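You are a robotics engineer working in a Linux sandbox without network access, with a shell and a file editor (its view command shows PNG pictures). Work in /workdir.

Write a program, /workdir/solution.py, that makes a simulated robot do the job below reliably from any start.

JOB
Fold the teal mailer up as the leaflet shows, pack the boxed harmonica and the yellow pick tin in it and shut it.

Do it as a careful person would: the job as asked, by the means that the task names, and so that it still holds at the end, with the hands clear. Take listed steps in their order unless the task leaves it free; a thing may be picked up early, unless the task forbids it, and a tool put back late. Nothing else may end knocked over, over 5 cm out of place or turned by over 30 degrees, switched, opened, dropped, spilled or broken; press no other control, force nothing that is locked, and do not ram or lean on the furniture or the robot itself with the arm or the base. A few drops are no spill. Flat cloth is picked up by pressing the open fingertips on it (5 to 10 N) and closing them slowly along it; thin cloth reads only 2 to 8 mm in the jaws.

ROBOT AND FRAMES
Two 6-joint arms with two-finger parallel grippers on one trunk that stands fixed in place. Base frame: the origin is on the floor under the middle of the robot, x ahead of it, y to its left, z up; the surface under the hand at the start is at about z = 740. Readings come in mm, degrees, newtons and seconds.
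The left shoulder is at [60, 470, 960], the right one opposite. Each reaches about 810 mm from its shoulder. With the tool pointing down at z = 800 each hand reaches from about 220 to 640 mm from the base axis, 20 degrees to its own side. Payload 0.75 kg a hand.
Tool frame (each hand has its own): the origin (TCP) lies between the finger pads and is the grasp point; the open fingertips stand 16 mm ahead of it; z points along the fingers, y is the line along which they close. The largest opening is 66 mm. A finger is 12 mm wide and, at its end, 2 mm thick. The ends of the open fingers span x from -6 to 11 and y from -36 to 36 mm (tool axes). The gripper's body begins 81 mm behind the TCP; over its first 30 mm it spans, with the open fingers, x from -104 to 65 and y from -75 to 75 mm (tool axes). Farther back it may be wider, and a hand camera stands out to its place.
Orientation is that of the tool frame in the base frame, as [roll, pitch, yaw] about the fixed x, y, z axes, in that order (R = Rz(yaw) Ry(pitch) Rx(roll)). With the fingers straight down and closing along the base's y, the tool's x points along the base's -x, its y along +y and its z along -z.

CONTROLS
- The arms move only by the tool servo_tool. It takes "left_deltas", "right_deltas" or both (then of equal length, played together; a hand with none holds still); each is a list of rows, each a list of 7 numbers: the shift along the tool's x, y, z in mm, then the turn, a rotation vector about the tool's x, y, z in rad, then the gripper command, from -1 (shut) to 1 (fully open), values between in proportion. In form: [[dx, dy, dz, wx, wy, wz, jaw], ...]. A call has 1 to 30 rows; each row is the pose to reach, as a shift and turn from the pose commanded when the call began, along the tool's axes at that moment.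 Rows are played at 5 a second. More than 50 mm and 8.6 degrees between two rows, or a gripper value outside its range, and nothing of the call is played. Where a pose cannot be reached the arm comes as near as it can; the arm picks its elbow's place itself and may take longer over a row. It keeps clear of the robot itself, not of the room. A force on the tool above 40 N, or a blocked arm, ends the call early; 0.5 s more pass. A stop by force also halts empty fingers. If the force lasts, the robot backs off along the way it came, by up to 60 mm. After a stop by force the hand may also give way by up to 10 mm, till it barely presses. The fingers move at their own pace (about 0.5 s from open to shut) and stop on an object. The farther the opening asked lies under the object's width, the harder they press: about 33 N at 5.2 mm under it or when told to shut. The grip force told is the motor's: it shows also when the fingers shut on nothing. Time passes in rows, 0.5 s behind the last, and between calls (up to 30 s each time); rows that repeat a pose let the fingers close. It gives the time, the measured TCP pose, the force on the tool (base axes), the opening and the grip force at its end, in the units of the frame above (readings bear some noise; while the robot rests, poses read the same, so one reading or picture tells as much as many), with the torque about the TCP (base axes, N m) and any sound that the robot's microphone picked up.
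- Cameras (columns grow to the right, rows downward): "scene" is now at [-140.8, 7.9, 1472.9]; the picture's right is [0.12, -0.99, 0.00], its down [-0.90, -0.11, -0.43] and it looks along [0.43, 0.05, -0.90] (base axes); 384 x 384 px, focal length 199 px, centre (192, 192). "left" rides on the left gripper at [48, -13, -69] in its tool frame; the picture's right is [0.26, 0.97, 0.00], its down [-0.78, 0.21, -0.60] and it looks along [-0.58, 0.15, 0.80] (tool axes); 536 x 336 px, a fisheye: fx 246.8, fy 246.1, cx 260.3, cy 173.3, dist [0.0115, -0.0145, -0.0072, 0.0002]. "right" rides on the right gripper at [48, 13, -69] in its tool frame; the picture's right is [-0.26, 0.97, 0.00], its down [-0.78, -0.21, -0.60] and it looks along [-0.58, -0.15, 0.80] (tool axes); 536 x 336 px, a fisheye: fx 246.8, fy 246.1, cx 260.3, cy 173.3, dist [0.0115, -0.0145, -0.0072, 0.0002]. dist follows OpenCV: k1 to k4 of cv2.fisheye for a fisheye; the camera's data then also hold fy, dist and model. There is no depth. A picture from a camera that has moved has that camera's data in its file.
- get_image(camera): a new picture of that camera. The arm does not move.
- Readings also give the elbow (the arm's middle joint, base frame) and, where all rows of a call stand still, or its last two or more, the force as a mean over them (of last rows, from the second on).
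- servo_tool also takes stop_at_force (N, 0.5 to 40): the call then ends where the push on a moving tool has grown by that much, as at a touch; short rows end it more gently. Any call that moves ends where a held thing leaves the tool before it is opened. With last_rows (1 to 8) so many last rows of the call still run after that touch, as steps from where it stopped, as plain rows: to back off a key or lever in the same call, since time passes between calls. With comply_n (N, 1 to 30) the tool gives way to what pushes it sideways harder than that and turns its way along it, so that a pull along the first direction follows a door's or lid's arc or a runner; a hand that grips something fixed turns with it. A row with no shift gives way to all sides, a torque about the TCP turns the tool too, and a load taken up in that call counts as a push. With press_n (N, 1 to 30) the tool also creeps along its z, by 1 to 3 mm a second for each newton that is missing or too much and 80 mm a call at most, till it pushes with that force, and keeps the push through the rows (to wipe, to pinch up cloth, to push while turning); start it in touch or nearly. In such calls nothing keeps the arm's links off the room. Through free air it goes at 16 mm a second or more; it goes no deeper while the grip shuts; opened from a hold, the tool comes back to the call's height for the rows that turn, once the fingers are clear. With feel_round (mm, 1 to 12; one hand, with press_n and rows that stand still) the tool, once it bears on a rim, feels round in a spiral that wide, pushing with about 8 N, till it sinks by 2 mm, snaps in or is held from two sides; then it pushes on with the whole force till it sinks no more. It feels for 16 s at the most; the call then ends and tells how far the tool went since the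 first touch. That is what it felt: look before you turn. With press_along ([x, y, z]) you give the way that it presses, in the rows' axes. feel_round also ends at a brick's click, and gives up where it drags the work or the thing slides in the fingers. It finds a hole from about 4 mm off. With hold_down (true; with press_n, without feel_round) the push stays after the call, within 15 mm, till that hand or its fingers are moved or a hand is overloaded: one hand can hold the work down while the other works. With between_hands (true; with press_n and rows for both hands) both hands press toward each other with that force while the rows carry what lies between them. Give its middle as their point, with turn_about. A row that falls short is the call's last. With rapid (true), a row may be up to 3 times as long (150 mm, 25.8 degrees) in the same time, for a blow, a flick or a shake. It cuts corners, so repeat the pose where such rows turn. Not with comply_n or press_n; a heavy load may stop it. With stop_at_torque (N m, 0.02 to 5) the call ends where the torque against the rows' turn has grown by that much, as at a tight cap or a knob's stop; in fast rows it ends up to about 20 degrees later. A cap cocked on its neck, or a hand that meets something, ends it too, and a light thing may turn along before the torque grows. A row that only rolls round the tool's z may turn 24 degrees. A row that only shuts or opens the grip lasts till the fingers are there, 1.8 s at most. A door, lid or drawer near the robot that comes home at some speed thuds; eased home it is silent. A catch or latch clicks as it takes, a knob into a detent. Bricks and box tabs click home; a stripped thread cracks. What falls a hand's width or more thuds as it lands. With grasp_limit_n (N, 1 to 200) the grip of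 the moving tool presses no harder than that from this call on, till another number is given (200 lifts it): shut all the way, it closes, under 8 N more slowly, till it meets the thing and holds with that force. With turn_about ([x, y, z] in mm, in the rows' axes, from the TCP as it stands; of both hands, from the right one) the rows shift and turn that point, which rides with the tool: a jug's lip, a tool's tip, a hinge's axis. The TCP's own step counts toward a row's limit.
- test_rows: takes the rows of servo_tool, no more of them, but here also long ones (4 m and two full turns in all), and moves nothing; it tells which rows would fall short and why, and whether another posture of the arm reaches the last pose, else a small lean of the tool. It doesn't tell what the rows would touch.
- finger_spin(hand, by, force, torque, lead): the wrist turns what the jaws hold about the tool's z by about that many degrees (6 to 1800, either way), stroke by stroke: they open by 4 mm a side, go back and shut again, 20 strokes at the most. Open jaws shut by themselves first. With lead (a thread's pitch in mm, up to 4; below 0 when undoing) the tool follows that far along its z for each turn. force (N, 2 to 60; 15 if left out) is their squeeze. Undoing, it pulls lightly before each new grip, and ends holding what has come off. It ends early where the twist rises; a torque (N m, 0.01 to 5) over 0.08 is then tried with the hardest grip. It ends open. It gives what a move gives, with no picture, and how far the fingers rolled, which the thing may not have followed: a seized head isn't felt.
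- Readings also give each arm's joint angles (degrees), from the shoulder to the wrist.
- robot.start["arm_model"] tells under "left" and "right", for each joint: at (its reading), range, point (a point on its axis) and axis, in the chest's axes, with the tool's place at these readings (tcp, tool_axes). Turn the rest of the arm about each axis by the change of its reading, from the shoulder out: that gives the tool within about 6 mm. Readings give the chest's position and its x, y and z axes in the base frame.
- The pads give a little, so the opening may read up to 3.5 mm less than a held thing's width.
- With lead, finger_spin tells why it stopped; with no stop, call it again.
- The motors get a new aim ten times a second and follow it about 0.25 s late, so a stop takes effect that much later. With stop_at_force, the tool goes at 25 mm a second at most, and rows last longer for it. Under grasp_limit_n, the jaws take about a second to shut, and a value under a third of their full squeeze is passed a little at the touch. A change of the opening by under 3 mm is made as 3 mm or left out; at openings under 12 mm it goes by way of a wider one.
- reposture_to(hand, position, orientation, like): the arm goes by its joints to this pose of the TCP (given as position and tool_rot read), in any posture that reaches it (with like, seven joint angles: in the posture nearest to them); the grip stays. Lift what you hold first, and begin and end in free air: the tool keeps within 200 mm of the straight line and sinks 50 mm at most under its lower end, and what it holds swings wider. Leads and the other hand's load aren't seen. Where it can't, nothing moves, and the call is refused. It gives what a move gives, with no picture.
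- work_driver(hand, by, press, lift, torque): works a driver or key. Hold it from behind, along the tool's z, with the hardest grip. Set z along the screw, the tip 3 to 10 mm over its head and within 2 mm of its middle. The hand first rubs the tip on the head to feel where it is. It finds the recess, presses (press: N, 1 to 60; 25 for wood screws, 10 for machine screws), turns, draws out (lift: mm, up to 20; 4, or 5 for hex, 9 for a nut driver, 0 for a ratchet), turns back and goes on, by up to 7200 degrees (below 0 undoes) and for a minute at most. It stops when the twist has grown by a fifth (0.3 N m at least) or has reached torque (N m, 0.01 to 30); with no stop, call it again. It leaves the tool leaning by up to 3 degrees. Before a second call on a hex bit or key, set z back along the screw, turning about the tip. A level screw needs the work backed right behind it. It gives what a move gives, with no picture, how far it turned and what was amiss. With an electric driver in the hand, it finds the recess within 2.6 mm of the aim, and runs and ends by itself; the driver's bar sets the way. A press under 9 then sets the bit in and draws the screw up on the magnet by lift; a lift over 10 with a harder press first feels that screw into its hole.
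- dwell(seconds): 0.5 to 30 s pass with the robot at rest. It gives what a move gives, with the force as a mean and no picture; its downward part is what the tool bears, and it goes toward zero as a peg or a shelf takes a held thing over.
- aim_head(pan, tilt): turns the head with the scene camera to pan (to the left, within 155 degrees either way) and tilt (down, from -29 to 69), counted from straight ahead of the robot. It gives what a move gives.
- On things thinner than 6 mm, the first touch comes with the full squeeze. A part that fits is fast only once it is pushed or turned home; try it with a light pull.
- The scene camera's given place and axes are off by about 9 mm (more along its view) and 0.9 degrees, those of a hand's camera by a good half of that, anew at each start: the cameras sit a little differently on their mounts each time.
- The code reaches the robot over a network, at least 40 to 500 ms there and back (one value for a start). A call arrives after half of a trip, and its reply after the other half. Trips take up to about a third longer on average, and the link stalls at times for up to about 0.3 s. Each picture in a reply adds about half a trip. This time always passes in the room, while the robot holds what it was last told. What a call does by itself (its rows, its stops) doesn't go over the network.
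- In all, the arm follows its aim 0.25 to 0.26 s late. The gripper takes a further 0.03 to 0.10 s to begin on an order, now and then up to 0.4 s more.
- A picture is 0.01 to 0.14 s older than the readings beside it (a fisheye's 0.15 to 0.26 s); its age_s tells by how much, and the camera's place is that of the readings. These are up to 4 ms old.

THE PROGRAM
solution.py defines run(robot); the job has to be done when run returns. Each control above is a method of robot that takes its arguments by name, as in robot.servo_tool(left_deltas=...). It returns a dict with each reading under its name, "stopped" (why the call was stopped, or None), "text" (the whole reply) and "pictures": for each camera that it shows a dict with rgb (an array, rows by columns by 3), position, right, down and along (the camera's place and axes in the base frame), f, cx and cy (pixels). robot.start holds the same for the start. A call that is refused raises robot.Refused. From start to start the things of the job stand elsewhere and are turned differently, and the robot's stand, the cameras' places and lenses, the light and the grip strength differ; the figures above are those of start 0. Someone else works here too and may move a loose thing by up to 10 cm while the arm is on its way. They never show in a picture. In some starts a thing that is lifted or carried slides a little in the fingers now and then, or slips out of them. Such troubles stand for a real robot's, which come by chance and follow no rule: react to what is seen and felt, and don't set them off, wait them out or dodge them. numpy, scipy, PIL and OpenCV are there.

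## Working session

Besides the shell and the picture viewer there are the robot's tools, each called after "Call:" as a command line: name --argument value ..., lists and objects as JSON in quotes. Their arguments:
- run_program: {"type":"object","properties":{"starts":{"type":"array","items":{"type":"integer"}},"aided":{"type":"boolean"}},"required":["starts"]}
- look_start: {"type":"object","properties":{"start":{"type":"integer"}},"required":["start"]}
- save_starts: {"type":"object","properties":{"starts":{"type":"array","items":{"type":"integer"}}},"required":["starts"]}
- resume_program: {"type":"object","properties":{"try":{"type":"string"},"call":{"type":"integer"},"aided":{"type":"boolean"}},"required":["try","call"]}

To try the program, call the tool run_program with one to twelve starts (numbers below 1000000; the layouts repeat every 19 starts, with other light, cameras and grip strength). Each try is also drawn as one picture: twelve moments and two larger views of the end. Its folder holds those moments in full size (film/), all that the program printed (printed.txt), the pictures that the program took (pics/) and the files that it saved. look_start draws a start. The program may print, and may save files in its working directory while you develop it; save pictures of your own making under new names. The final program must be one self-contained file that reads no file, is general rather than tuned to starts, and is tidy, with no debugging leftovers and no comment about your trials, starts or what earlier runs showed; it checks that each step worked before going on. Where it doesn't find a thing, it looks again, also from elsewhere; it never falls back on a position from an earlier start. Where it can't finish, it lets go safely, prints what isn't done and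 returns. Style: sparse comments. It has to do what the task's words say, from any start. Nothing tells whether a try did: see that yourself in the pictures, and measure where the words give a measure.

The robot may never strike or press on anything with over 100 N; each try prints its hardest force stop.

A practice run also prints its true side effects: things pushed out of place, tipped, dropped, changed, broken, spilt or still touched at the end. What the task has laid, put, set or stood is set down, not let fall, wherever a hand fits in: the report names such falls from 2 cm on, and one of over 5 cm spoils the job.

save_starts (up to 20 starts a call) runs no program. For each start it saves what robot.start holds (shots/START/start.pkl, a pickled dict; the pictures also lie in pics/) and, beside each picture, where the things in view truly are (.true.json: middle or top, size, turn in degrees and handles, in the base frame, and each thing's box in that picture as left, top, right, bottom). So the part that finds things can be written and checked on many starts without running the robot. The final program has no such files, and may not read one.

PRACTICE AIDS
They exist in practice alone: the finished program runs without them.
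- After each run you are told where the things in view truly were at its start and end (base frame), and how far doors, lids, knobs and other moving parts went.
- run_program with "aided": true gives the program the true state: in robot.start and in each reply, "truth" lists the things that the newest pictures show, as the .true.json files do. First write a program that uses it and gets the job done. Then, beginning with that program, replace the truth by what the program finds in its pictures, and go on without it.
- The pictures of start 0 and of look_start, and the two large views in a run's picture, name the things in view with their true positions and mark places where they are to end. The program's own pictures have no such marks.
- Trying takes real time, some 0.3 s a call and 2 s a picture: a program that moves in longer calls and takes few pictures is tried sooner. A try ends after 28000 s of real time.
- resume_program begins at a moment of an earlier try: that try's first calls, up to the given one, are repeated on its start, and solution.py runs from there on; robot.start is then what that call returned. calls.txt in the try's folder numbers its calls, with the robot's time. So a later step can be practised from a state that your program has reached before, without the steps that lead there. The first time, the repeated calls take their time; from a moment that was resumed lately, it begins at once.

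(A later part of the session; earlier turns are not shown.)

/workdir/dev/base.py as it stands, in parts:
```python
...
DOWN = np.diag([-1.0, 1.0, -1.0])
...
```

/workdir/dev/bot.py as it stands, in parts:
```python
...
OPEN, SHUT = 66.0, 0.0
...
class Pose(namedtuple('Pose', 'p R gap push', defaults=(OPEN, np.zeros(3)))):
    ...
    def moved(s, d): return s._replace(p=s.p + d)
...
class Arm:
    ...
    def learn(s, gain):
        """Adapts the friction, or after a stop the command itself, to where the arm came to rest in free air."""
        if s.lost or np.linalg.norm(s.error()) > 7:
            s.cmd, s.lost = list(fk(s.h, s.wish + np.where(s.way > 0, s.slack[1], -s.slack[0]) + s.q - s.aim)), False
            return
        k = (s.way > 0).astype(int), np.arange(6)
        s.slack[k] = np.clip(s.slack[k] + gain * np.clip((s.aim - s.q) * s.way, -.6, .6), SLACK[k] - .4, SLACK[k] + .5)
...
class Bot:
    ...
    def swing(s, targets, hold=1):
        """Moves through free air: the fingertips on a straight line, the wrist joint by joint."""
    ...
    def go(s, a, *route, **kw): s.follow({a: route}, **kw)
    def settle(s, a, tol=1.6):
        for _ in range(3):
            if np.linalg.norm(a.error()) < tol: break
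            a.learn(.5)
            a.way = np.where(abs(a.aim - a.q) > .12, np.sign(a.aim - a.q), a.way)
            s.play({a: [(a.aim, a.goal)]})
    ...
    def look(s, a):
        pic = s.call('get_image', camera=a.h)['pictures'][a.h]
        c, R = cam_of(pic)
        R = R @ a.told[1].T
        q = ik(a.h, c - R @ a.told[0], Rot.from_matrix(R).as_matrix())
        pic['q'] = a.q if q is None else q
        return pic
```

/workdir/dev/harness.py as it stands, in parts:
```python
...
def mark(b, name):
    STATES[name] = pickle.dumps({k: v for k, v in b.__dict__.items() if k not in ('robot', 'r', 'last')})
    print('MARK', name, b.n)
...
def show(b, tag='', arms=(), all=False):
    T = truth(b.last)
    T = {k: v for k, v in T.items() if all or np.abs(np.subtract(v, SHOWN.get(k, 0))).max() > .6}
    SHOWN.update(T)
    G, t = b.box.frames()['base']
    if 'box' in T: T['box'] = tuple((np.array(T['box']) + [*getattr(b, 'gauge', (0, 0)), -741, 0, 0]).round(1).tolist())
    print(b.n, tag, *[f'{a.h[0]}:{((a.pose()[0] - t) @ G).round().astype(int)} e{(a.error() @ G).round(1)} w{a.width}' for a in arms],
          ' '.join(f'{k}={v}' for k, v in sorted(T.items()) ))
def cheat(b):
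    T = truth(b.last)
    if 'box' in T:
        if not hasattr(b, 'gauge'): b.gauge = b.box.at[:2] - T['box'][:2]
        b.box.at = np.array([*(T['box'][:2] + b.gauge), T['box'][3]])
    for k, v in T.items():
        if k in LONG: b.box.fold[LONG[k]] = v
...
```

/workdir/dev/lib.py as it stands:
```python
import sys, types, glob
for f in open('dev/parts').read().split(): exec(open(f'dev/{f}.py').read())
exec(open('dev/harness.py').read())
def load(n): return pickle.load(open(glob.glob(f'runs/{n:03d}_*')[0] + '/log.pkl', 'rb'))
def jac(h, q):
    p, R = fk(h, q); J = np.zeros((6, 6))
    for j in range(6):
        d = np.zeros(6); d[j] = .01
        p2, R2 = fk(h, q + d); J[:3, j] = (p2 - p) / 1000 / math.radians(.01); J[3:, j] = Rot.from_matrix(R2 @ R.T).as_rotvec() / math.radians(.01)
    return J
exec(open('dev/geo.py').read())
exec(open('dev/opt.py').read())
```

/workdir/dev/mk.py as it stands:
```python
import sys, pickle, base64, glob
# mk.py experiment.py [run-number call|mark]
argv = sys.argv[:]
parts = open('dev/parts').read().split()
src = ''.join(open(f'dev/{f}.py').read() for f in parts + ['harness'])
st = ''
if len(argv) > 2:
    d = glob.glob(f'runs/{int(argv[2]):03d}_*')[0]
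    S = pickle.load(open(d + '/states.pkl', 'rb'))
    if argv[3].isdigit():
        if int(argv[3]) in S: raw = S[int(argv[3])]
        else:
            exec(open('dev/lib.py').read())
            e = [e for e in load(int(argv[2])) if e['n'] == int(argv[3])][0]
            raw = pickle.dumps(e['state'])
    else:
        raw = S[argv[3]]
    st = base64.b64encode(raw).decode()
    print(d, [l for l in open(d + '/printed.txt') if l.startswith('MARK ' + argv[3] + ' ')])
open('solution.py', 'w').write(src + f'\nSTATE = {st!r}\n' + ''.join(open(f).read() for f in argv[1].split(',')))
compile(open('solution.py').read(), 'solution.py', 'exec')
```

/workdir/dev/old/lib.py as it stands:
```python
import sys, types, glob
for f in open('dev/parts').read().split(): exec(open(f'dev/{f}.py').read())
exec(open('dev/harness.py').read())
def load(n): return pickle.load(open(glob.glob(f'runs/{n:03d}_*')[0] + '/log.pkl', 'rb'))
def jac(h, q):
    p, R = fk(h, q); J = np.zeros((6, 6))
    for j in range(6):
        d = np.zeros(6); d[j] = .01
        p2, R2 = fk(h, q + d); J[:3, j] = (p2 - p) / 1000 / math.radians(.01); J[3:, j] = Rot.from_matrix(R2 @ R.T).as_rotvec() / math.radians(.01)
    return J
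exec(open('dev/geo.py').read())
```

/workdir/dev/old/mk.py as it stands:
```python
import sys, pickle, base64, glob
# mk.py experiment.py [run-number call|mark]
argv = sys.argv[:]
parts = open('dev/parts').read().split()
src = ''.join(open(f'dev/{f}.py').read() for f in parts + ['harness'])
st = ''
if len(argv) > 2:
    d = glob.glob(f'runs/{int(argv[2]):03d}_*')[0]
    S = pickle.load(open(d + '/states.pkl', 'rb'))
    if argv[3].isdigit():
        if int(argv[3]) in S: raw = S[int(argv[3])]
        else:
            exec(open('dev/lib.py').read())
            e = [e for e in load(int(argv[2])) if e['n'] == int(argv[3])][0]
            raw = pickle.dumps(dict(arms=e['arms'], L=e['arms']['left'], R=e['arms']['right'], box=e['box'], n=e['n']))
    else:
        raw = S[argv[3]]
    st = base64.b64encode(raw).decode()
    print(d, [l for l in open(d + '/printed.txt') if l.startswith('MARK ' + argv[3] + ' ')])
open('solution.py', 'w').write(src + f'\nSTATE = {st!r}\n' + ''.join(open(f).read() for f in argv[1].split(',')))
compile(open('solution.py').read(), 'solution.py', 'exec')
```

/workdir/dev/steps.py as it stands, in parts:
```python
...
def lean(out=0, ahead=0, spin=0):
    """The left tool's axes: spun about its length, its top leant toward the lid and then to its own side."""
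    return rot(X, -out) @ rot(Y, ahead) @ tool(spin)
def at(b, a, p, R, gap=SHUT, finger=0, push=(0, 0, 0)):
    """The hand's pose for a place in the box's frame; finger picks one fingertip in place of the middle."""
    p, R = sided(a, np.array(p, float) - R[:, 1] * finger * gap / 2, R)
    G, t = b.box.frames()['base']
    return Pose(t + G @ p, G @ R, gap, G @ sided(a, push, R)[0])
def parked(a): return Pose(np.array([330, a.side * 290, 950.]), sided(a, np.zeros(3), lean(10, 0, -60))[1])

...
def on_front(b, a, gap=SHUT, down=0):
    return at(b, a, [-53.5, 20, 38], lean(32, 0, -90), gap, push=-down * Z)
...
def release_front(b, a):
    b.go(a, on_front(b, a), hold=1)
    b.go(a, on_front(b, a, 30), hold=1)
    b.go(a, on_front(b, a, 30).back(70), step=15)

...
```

```bash
cd /workdir && cat > dev/e2.py <<'E'
def park(b): b.swing({a: parked(a) for a in b.arms.values()})
def view(b, a, p=(0, 115, 110), R=lean(30, 0, -90)):
    b.swing({a: at(b, a, p, R, OPEN)}, hold=2); b.look(a)
def main(b):
    a, o = b.L, b.R
    b.look(a); b.look(o); show(b, all=True)
    pinch = lambda gap, z=31, up=0: at(b, a, [-5, 84.8, z], lean(0, -14, -180), gap, push=up * Z)
    b.go(o, on_front(b, o, down=5))
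    for gap, z, up in ((22, 29, 0), (14, 30, 2), (0, 31, 3), (0, 31, 3)):
        b.go(a, pinch(gap, z, up), hold=3); show(b, gap, [a])
    b.go(a, pinch(24), hold=2); show(b, 'open', [a])
    top = lambda z, force=0, gap=SHUT: at(b, a, [-5, 84.8, z], lean(12, -14, -180), gap, push=-force * Z)
    b.go(a, top(80, gap=24), step=12, hold=1); a.learn(.3)
    b.go(a, top(74), hold=3); b.settle(a); show(b, 'near', [a])
    b.go(a, top(65), top(65, 16), step=3, hold=2); show(b, 'press', [a])
    b.go(a, top(66), top(80), top(95).moved(at(b, a, [0, 30, 0], DOWN).p - at(b, a, [0, 0, 0], DOWN).p)); show(b, 'off', [a])
    mark(b, 'rolled')
    view(b, a); release_front(b, o); park(b); cheat(b); show(b, all=True); mark(b, 'walls')
E
python3 dev/mk.py dev/e2.py 45 263
```

```text
runs/045_start4 []
```

Call:
resume_program --try "045_start4" --call 263 --aided true

```text
start 4: the program ran to its end; ended at 707 s after 22 calls; force stops 0; side effects: none; picture: runs/046_start4/film.png
truly, at the start (base frame, mm): teal mailer middle [334.0, 8.0, 741.0], turned -81.0 degrees; boxed harmonica middle [427.0, 414.0, 750.0], turned -150.0 degrees; teal mailer inside top [338.0, 9.0, 743.0], turned -81.0 degrees; yellow pick tin middle [335.0, -280.0, 748.0], turned -90.0 degrees; teal mailer right front ear middle [269.0, -111.0, 741.0], turned to -0.0 degrees (shut 90.0, open 0.0); teal mailer left inner wall middle [306.0, 192.0, 741.0], turned to 0.0 degrees (shut 90.0, open 0.0); teal mailer left wall top middle [311.0, 160.0, 741.0], turned to 0.0 degrees (shut 90.0, open 0.0); teal mailer front wall middle [252.0, -4.0, 741.0], turned to 0.0 degrees (shut 90.0, open 0.0); teal mailer right outer wall middle [352.0, -109.0, 741.0], turned to -0.0 degrees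 (shut 90.0, open 0.0); teal mailer left back ear middle [399.0, 128.0, 741.0], turned to 0.0 degrees (shut 90.0, open 0.0); teal mailer left outer wall middle [316.0, 126.0, 741.0], turned to -0.0 degrees (shut 90.0, open 0.0); teal mailer right wall top middle [358.0, -143.0, 741.0], turned to 0.0 degrees (shut 90.0, open 0.0); teal mailer right inner wall middle [363.0, -176.0, 741.0], turned to 0.0 degrees (shut 90.0, open 0.0); teal mailer left lid wing middle [484.0, 132.0, 741.0], turned to 0.0 degrees (shut 90.0, open 0.0); teal mailer right back ear middle [432.0, -86.0, 741.0], turned to 0.0 degrees (shut 90.0, open 0.0); teal mailer left front ear middle [236.0, 103.0, 741.0], turned to -0.0 degrees (shut 90.0, open 0.0)
truly, at the end (base frame, mm): teal mailer middle [385.0, -40.0, 741.0], turned -73.0 degrees; boxed harmonica middle [427.0, 414.0, 750.0], turned -150.0 degrees; teal mailer inside top [389.0, -39.0, 743.0], turned -73.0 degrees; yellow pick tin middle [335.0, -280.0, 748.0], turned -90.0 degrees; teal mailer right wall top middle [411.0, -121.0, 803.0], turned to 80.7 degrees (shut 90.0, open 0.0); teal mailer right lid wing middle [470.0, -118.0, 855.0], turned to 0.4 degrees (shut 90.0, open 0.0); teal mailer left lid wing middle [411.0, 72.0, 855.0], turned to 0.1 degrees (shut 90.0, open 0.0); teal mailer right outer wall middle [412.0, -124.0, 772.0], turned to 89.6 degrees (shut 90.0, open 0.0); teal mailer right inner wall middle [410.0, -118.0, 774.0], turned to 98.6 degrees (shut 90.0, open 0.0); teal mailer right back ear middle [441.0, -112.0, 771.0], turned to 89.5 degrees (shut 90.0, open 0.0); teal mailer left wall top middle [360.0, 41.0, 804.0], turned to 69.7 degrees (shut 90.0, open 0.0); teal mailer tuck flap middle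 [443.0, -22.0, 933.0], turned to 0.0 degrees (shut 90.0, open 0.0); teal mailer front wall middle [334.0, -56.0, 772.0], turned to 89.9 degrees (shut 90.0, open 0.0); teal mailer left outer wall middle [359.0, 44.0, 772.0], turned to 89.8 degrees (shut 90.0, open 0.0); teal mailer lid middle [440.0, -23.0, 854.0], turned to 0.1 degrees (shut 90.0, open 0.0); teal mailer left inner wall middle [361.0, 37.0, 775.0], turned to 108.1 degrees (shut 90.0, open 0.0)
truly, parts that move: teal mailer right front ear turns from 90 (shut) to 0 (open) degrees: -0 at the start, -0 to 89.5 on the way, 89.5 at the end; teal mailer left inner wall turns from 90 (shut) to 0 (open) degrees: 0 at the start, 0 to 109 on the way, 108.1 at the end; teal mailer left wall top turns from 90 (shut) to 0 (open) degrees: 0 at the start, 0 to 99.2 on the way, 69.7 at the end; teal mailer front wall turns from 90 (shut) to 0 (open) degrees: 0 at the start, 0 to 90.2 on the way, 89.9 at the end; teal mailer right outer wall turns from 90 (shut) to 0 (open) degrees: -0 at the start, -0 to 89.6 on the way, 89.6 at the end; teal mailer left back ear turns from 90 (shut) to 0 (open) degrees: 0 at the start, 0 to 90.2 on the way, 89.5 at the end; teal mailer left outer wall turns from 90 (shut) to 0 (open) degrees: -0 at the start, -0 to 90.5 on the way, 89.8 at the end; teal mailer right wall top turns from 90 (shut) to 0 (open) degrees: 0 at the start, 0 to 80.7 on the way, 80.7 at the end
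265  B=88.2 F=90.2 Lbe=90.0 Li=49.1 Lo=90.4 Lt=99.2 Lw=0.1 Rbe=89.5 Rfe=89.5 Ri=98.6 Ro=89.6 Rt=80.7 box=(388.8, -37.3, 0.0, 17.0, 0.0) boxed =(427.0, 414.0, 750.0, -150.0) yellow=(335.0, -280.0, 748.0, -90.0)
267 22 l:[-5 84 27] e[-0.5 -0.9 -1.7] w22.4 Li=62.6 Lo=89.1 Lt=98.1 box=(386.8, -33.3, 1.0, 17.0, 0.0)
TEXT 268 ['stopped in row 4 (left hand): the held thing left the tool; the commanded pose is now the measured one']
269 14 l:[-3 87 32] e[2.1 1.8 1.6] w13.7 Li=99.3 Lt=73.1 box=(388.8, -34.3, 2.0, 17.0, 1.0)
270 0 l:[-1 86 33] e[4.3 1.5 2. ] w8.4 Li=107.2 Lo=89.9 box=(391.8, -35.3, 3.0, 16.0, 1.0)
271 0 l:[-1 86 33] e[4.4 1.3 2.3] w8.4 
272 open l:[-3 88 29] e[ 2.2  2.8 -2.4] w24.4 Li=109.0 Lt=69.6 box=(390.8, -35.3, 2.0, 17.0, 1.0)
277 near l:[-6 85 73] e[-0.6  0.1 -0.7] w0.0 box=(389.8, -34.3, 2.0, 17.0, 1.0)
278 press l:[-6 84 68] e[-0.7 -1.   2.6] w0.0 Li=108.1 Lt=70.2 box=(390.8, -36.3, 1.0, 17.0, 0.0)
279 off l:[ -4 114  97] e[ 1.4 -0.8  2. ] w0.0 box=(389.8, -35.3, 1.0, 17.0, 0.0)
MARK rolled 279
285  F=89.9 Lo=89.8 Lt=69.7 Lw=0.1 Rbe=89.5 Rfe=89.5 Ri=98.6 Ro=89.6 Rt=80.7 Rw=0.4 box=(385.8, -35.3, 0.0, 17.0, 0.0) boxed =(427.0, 414.0, 750.0, -150.0) lid=0.1 tuck=0.0 yellow=(335.0, -280.0, 748.0, -90.0)
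MARK walls 285
```

```bash
cd /workdir && cat > dev/e2.py <<'E'
def park(b): b.swing({a: parked(a) for a in b.arms.values()})
def view(b, a, p=(0, 115, 110), R=lean(30, 0, -90)):
    b.swing({a: at(b, a, p, R, OPEN)}, hold=2); b.look(a)
def main(b):
    a, o = b.L, b.R
    show(b, all=True)
    pinch = lambda gap, z=31, up=0: at(b, a, [-5, 84.8, z], lean(0, -14, -180), gap, push=up * Z)
    for z, up in ((30, -6), (29, -12), (28, -18)):
        b.go(a, pinch(0, z, up), hold=3); show(b, up, [a]); print(a.force)
    for lim in (16, 10, 6):
        b.go(a, pinch(0, 28, -18), hold=4, grasp_limit_n=lim); show(b, lim, [a]); print(a.force, b.last['left_grip_force'])
    b.go(a, pinch(0, 27), pinch(24, 27), hold=2, grasp_limit_n=200); show(b, 'open', [a])
    top = lambda z, force=0, gap=SHUT: at(b, a, [-5, 84.8, z], lean(12, -14, -180), gap, push=-force * Z)
    b.go(a, top(80, gap=24), step=12, hold=1); a.learn(.3)
    b.go(a, top(74), hold=3); b.settle(a); show(b, 'near', [a])
    b.go(a, top(65), top(65, 16), step=3, hold=2); show(b, 'press', [a])
    b.go(a, top(66), top(80), top(95).moved(at(b, a, [0, 30, 0], DOWN).p - at(b, a, [0, 0, 0], DOWN).p)); show(b, 'off', [a])
    mark(b, 'rolled')
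    view(b, a); release_front(b, o); park(b); cheat(b); show(b, all=True); mark(b, 'walls')
E
python3 dev/mk.py dev/e2.py 46 270
```

```text
runs/046_start4 []
```

Call:
resume_program --try "046_start4" --call 270 --aided true

```text
start 4: the program ran to its end; ended at 714 s after 17 calls; force stops 0; side effects: none; picture: runs/047_start4/film.png
truly, at the start (base frame, mm): teal mailer middle [334.0, 8.0, 741.0], turned -81.0 degrees; boxed harmonica middle [427.0, 414.0, 750.0], turned -150.0 degrees; teal mailer inside top [338.0, 9.0, 743.0], turned -81.0 degrees; yellow pick tin middle [335.0, -280.0, 748.0], turned -90.0 degrees; teal mailer right front ear middle [269.0, -111.0, 741.0], turned to -0.0 degrees (shut 90.0, open 0.0); teal mailer left inner wall middle [306.0, 192.0, 741.0], turned to 0.0 degrees (shut 90.0, open 0.0); teal mailer left wall top middle [311.0, 160.0, 741.0], turned to 0.0 degrees (shut 90.0, open 0.0); teal mailer front wall middle [252.0, -4.0, 741.0], turned to 0.0 degrees (shut 90.0, open 0.0); teal mailer right outer wall middle [352.0, -109.0, 741.0], turned to -0.0 degrees (shut 90.0, open 0.0); teal mailer left back ear middle [399.0, 128.0, 741.0], turned to 0.0 degrees (shut 90.0, open 0.0); teal mailer left outer wall middle [316.0, 126.0, 741.0], turned to -0.0 degrees (shut 90.0, open 0.0); teal mailer right wall top middle [358.0, -143.0, 741.0], turned to 0.0 degrees (shut 90.0, open 0.0); teal mailer right inner wall middle [363.0, -176.0, 741.0], turned to 0.0 degrees (shut 90.0, open 0.0); teal mailer left lid wing middle [484.0, 132.0, 741.0], turned to 0.0 degrees (shut 90.0, open 0.0); teal mailer right back ear middle [432.0, -86.0, 741.0], turned to 0.0 degrees (shut 90.0, open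 0.0); teal mailer left front ear middle [236.0, 103.0, 741.0], turned to -0.0 degrees (shut 90.0, open 0.0)
truly, at the end (base frame, mm): teal mailer middle [384.0, -37.0, 741.0], turned -72.0 degrees; boxed harmonica middle [427.0, 414.0, 750.0], turned -150.0 degrees; teal mailer inside top [388.0, -36.0, 743.0], turned -72.0 degrees; yellow pick tin middle [335.0, -280.0, 748.0], turned -90.0 degrees; teal mailer right lid wing middle [466.0, -115.0, 855.0], turned to 0.4 degrees (shut 90.0, open 0.0); teal mailer left lid wing middle [406.0, 74.0, 855.0], turned to -0.2 degrees (shut 90.0, open 0.0); teal mailer right wall top middle [410.0, -118.0, 803.0], turned to 80.7 degrees (shut 90.0, open 0.0); teal mailer right outer wall middle [411.0, -122.0, 772.0], turned to 89.6 degrees (shut 90.0, open 0.0); teal mailer right inner wall middle [408.0, -115.0, 774.0], turned to 98.6 degrees (shut 90.0, open 0.0); teal mailer right back ear middle [438.0, -109.0, 771.0], turned to 89.5 degrees (shut 90.0, open 0.0); teal mailer left wall top middle [358.0, 44.0, 803.0], turned to 90.1 degrees (shut 90.0, open 0.0); teal mailer tuck flap middle [437.0, -20.0, 933.0], turned to 0.0 degrees (shut 90.0, open 0.0); teal mailer front wall middle [333.0, -53.0, 772.0], turned to 89.9 degrees (shut 90.0, open 0.0); teal mailer left outer wall middle [357.0, 47.0, 772.0], turned to 89.5 degrees (shut 90.0, open 0.0); teal mailer lid middle [436.0, -21.0, 854.0], turned to -0.1 degrees (shut 90.0, open 0.0); teal mailer left inner wall middle [359.0, 40.0, 773.0], turned to 89.2 degrees (shut 90.0, open 0.0)
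truly, parts that move: teal mailer right front ear turns from 90 (shut) to 0 (open) degrees: -0 at the start, -0 to 89.5 on the way, 89.5 at the end; teal mailer left inner wall turns from 90 (shut) to 0 (open) degrees: 0 at the start, 0 to 107.2 on the way, 89.2 at the end; teal mailer left wall top turns from 90 (shut) to 0 (open) degrees: 0 at the start, 0 to 99.2 on the way, 90.1 at the end; teal mailer front wall turns from 90 (shut) to 0 (open) degrees: 0 at the start, 0 to 90.2 on the way, 89.9 at the end; teal mailer right outer wall turns from 90 (shut) to 0 (open) degrees: -0 at the start, -0 to 89.6 on the way, 89.6 at the end; teal mailer left back ear turns from 90 (shut) to 0 (open) degrees: 0 at the start, 0 to 90 on the way, 89.5 at the end; teal mailer left outer wall turns from 90 (shut) to 0 (open) degrees: -0 at the start, -0 to 90.4 on the way, 89.5 at the end; teal mailer right wall top turns from 90 (shut) to 0 (open) degrees: 0 at the start, 0 to 80.7 on the way, 80.7 at the end
270  B=87.8 F=90.1 Lbe=89.5 Li=107.2 Lo=89.9 Lt=73.0 Lw=0.1 Rbe=89.5 Rfe=89.5 Ri=98.6 Ro=89.6 Rt=80.7 box=(391.8, -35.3, 3.0, 16.0, 1.0) boxed =(427.0, 414.0, 750.0, -150.0) yellow=(335.0, -280.0, 748.0, -90.0)
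271 -6 l:[-2 86 29] e[ 2.8  1.1 -1.1] w8.4 Li=106.6 box=(390.8, -36.3, 1.0, 17.0, 0.0)
[ 2.7 -2.5 13.7]
272 -12 l:[-2 86 29] e[ 2.8  1.1 -0.3] w8.4 Lt=73.8
[-1.5  1.6 21.4]
273 -18 l:[-2 86 28] e[2.9 0.8 0.4] w8.4 Li=105.6 Lt=74.6
[-4.5  6.2 29.5]
TEXT 274 ['heard: click, click']
274 16 l:[-3 86 20] e[ 2.2  1.2 -8.5] w9.0 B=88.9 Li=99.4 Lt=81.0
[-0.2  2.1 18.4] 14.8
275 10 l:[-6 90  8] e[ -1.3   5.1 -20. ] w9.2 box=(387.8, -33.3, 1.0, 18.0, 0.0)
[  4.9 -10.3   8.8] 7.2
276 6 l:[-7 90  8] e[ -1.5   5.6 -20.3] w9.0 box=(386.8, -33.3, 1.0, 18.0, 0.0)
[ 4.1 -7.7  9. ] 6.8
277 open l:[-4 85 25] e[ 1.1  0.5 -2. ] w24.1 Li=98.3 box=(387.8, -32.3, 2.0, 17.0, 1.0)
279 near l:[-4 85 74] e[ 1.5 -0.1  0.2] w0.0 
280 press l:[-5 86 62] e[ 0.3  0.8 -3. ] w0.0 Li=90.8 Lt=88.5 box=(385.8, -32.3, 1.0, 18.0, 1.0)
281 off l:[ -3 114  95] e[ 2.1 -0.7  0.4] w0.0 Li=89.2 Lt=90.1
MARK rolled 281
287  F=89.9 Lo=89.5 Lt=90.1 Lw=-0.2 Rbe=89.5 Rfe=89.5 Ri=98.6 Ro=89.6 Rt=80.7 Rw=0.4 box=(384.8, -32.3, 0.0, 18.0, 0.0) boxed =(427.0, 414.0, 750.0, -150.0) lid=-0.1 tuck=0.0 yellow=(335.0, -280.0, 748.0, -90.0)
MARK walls 287
```

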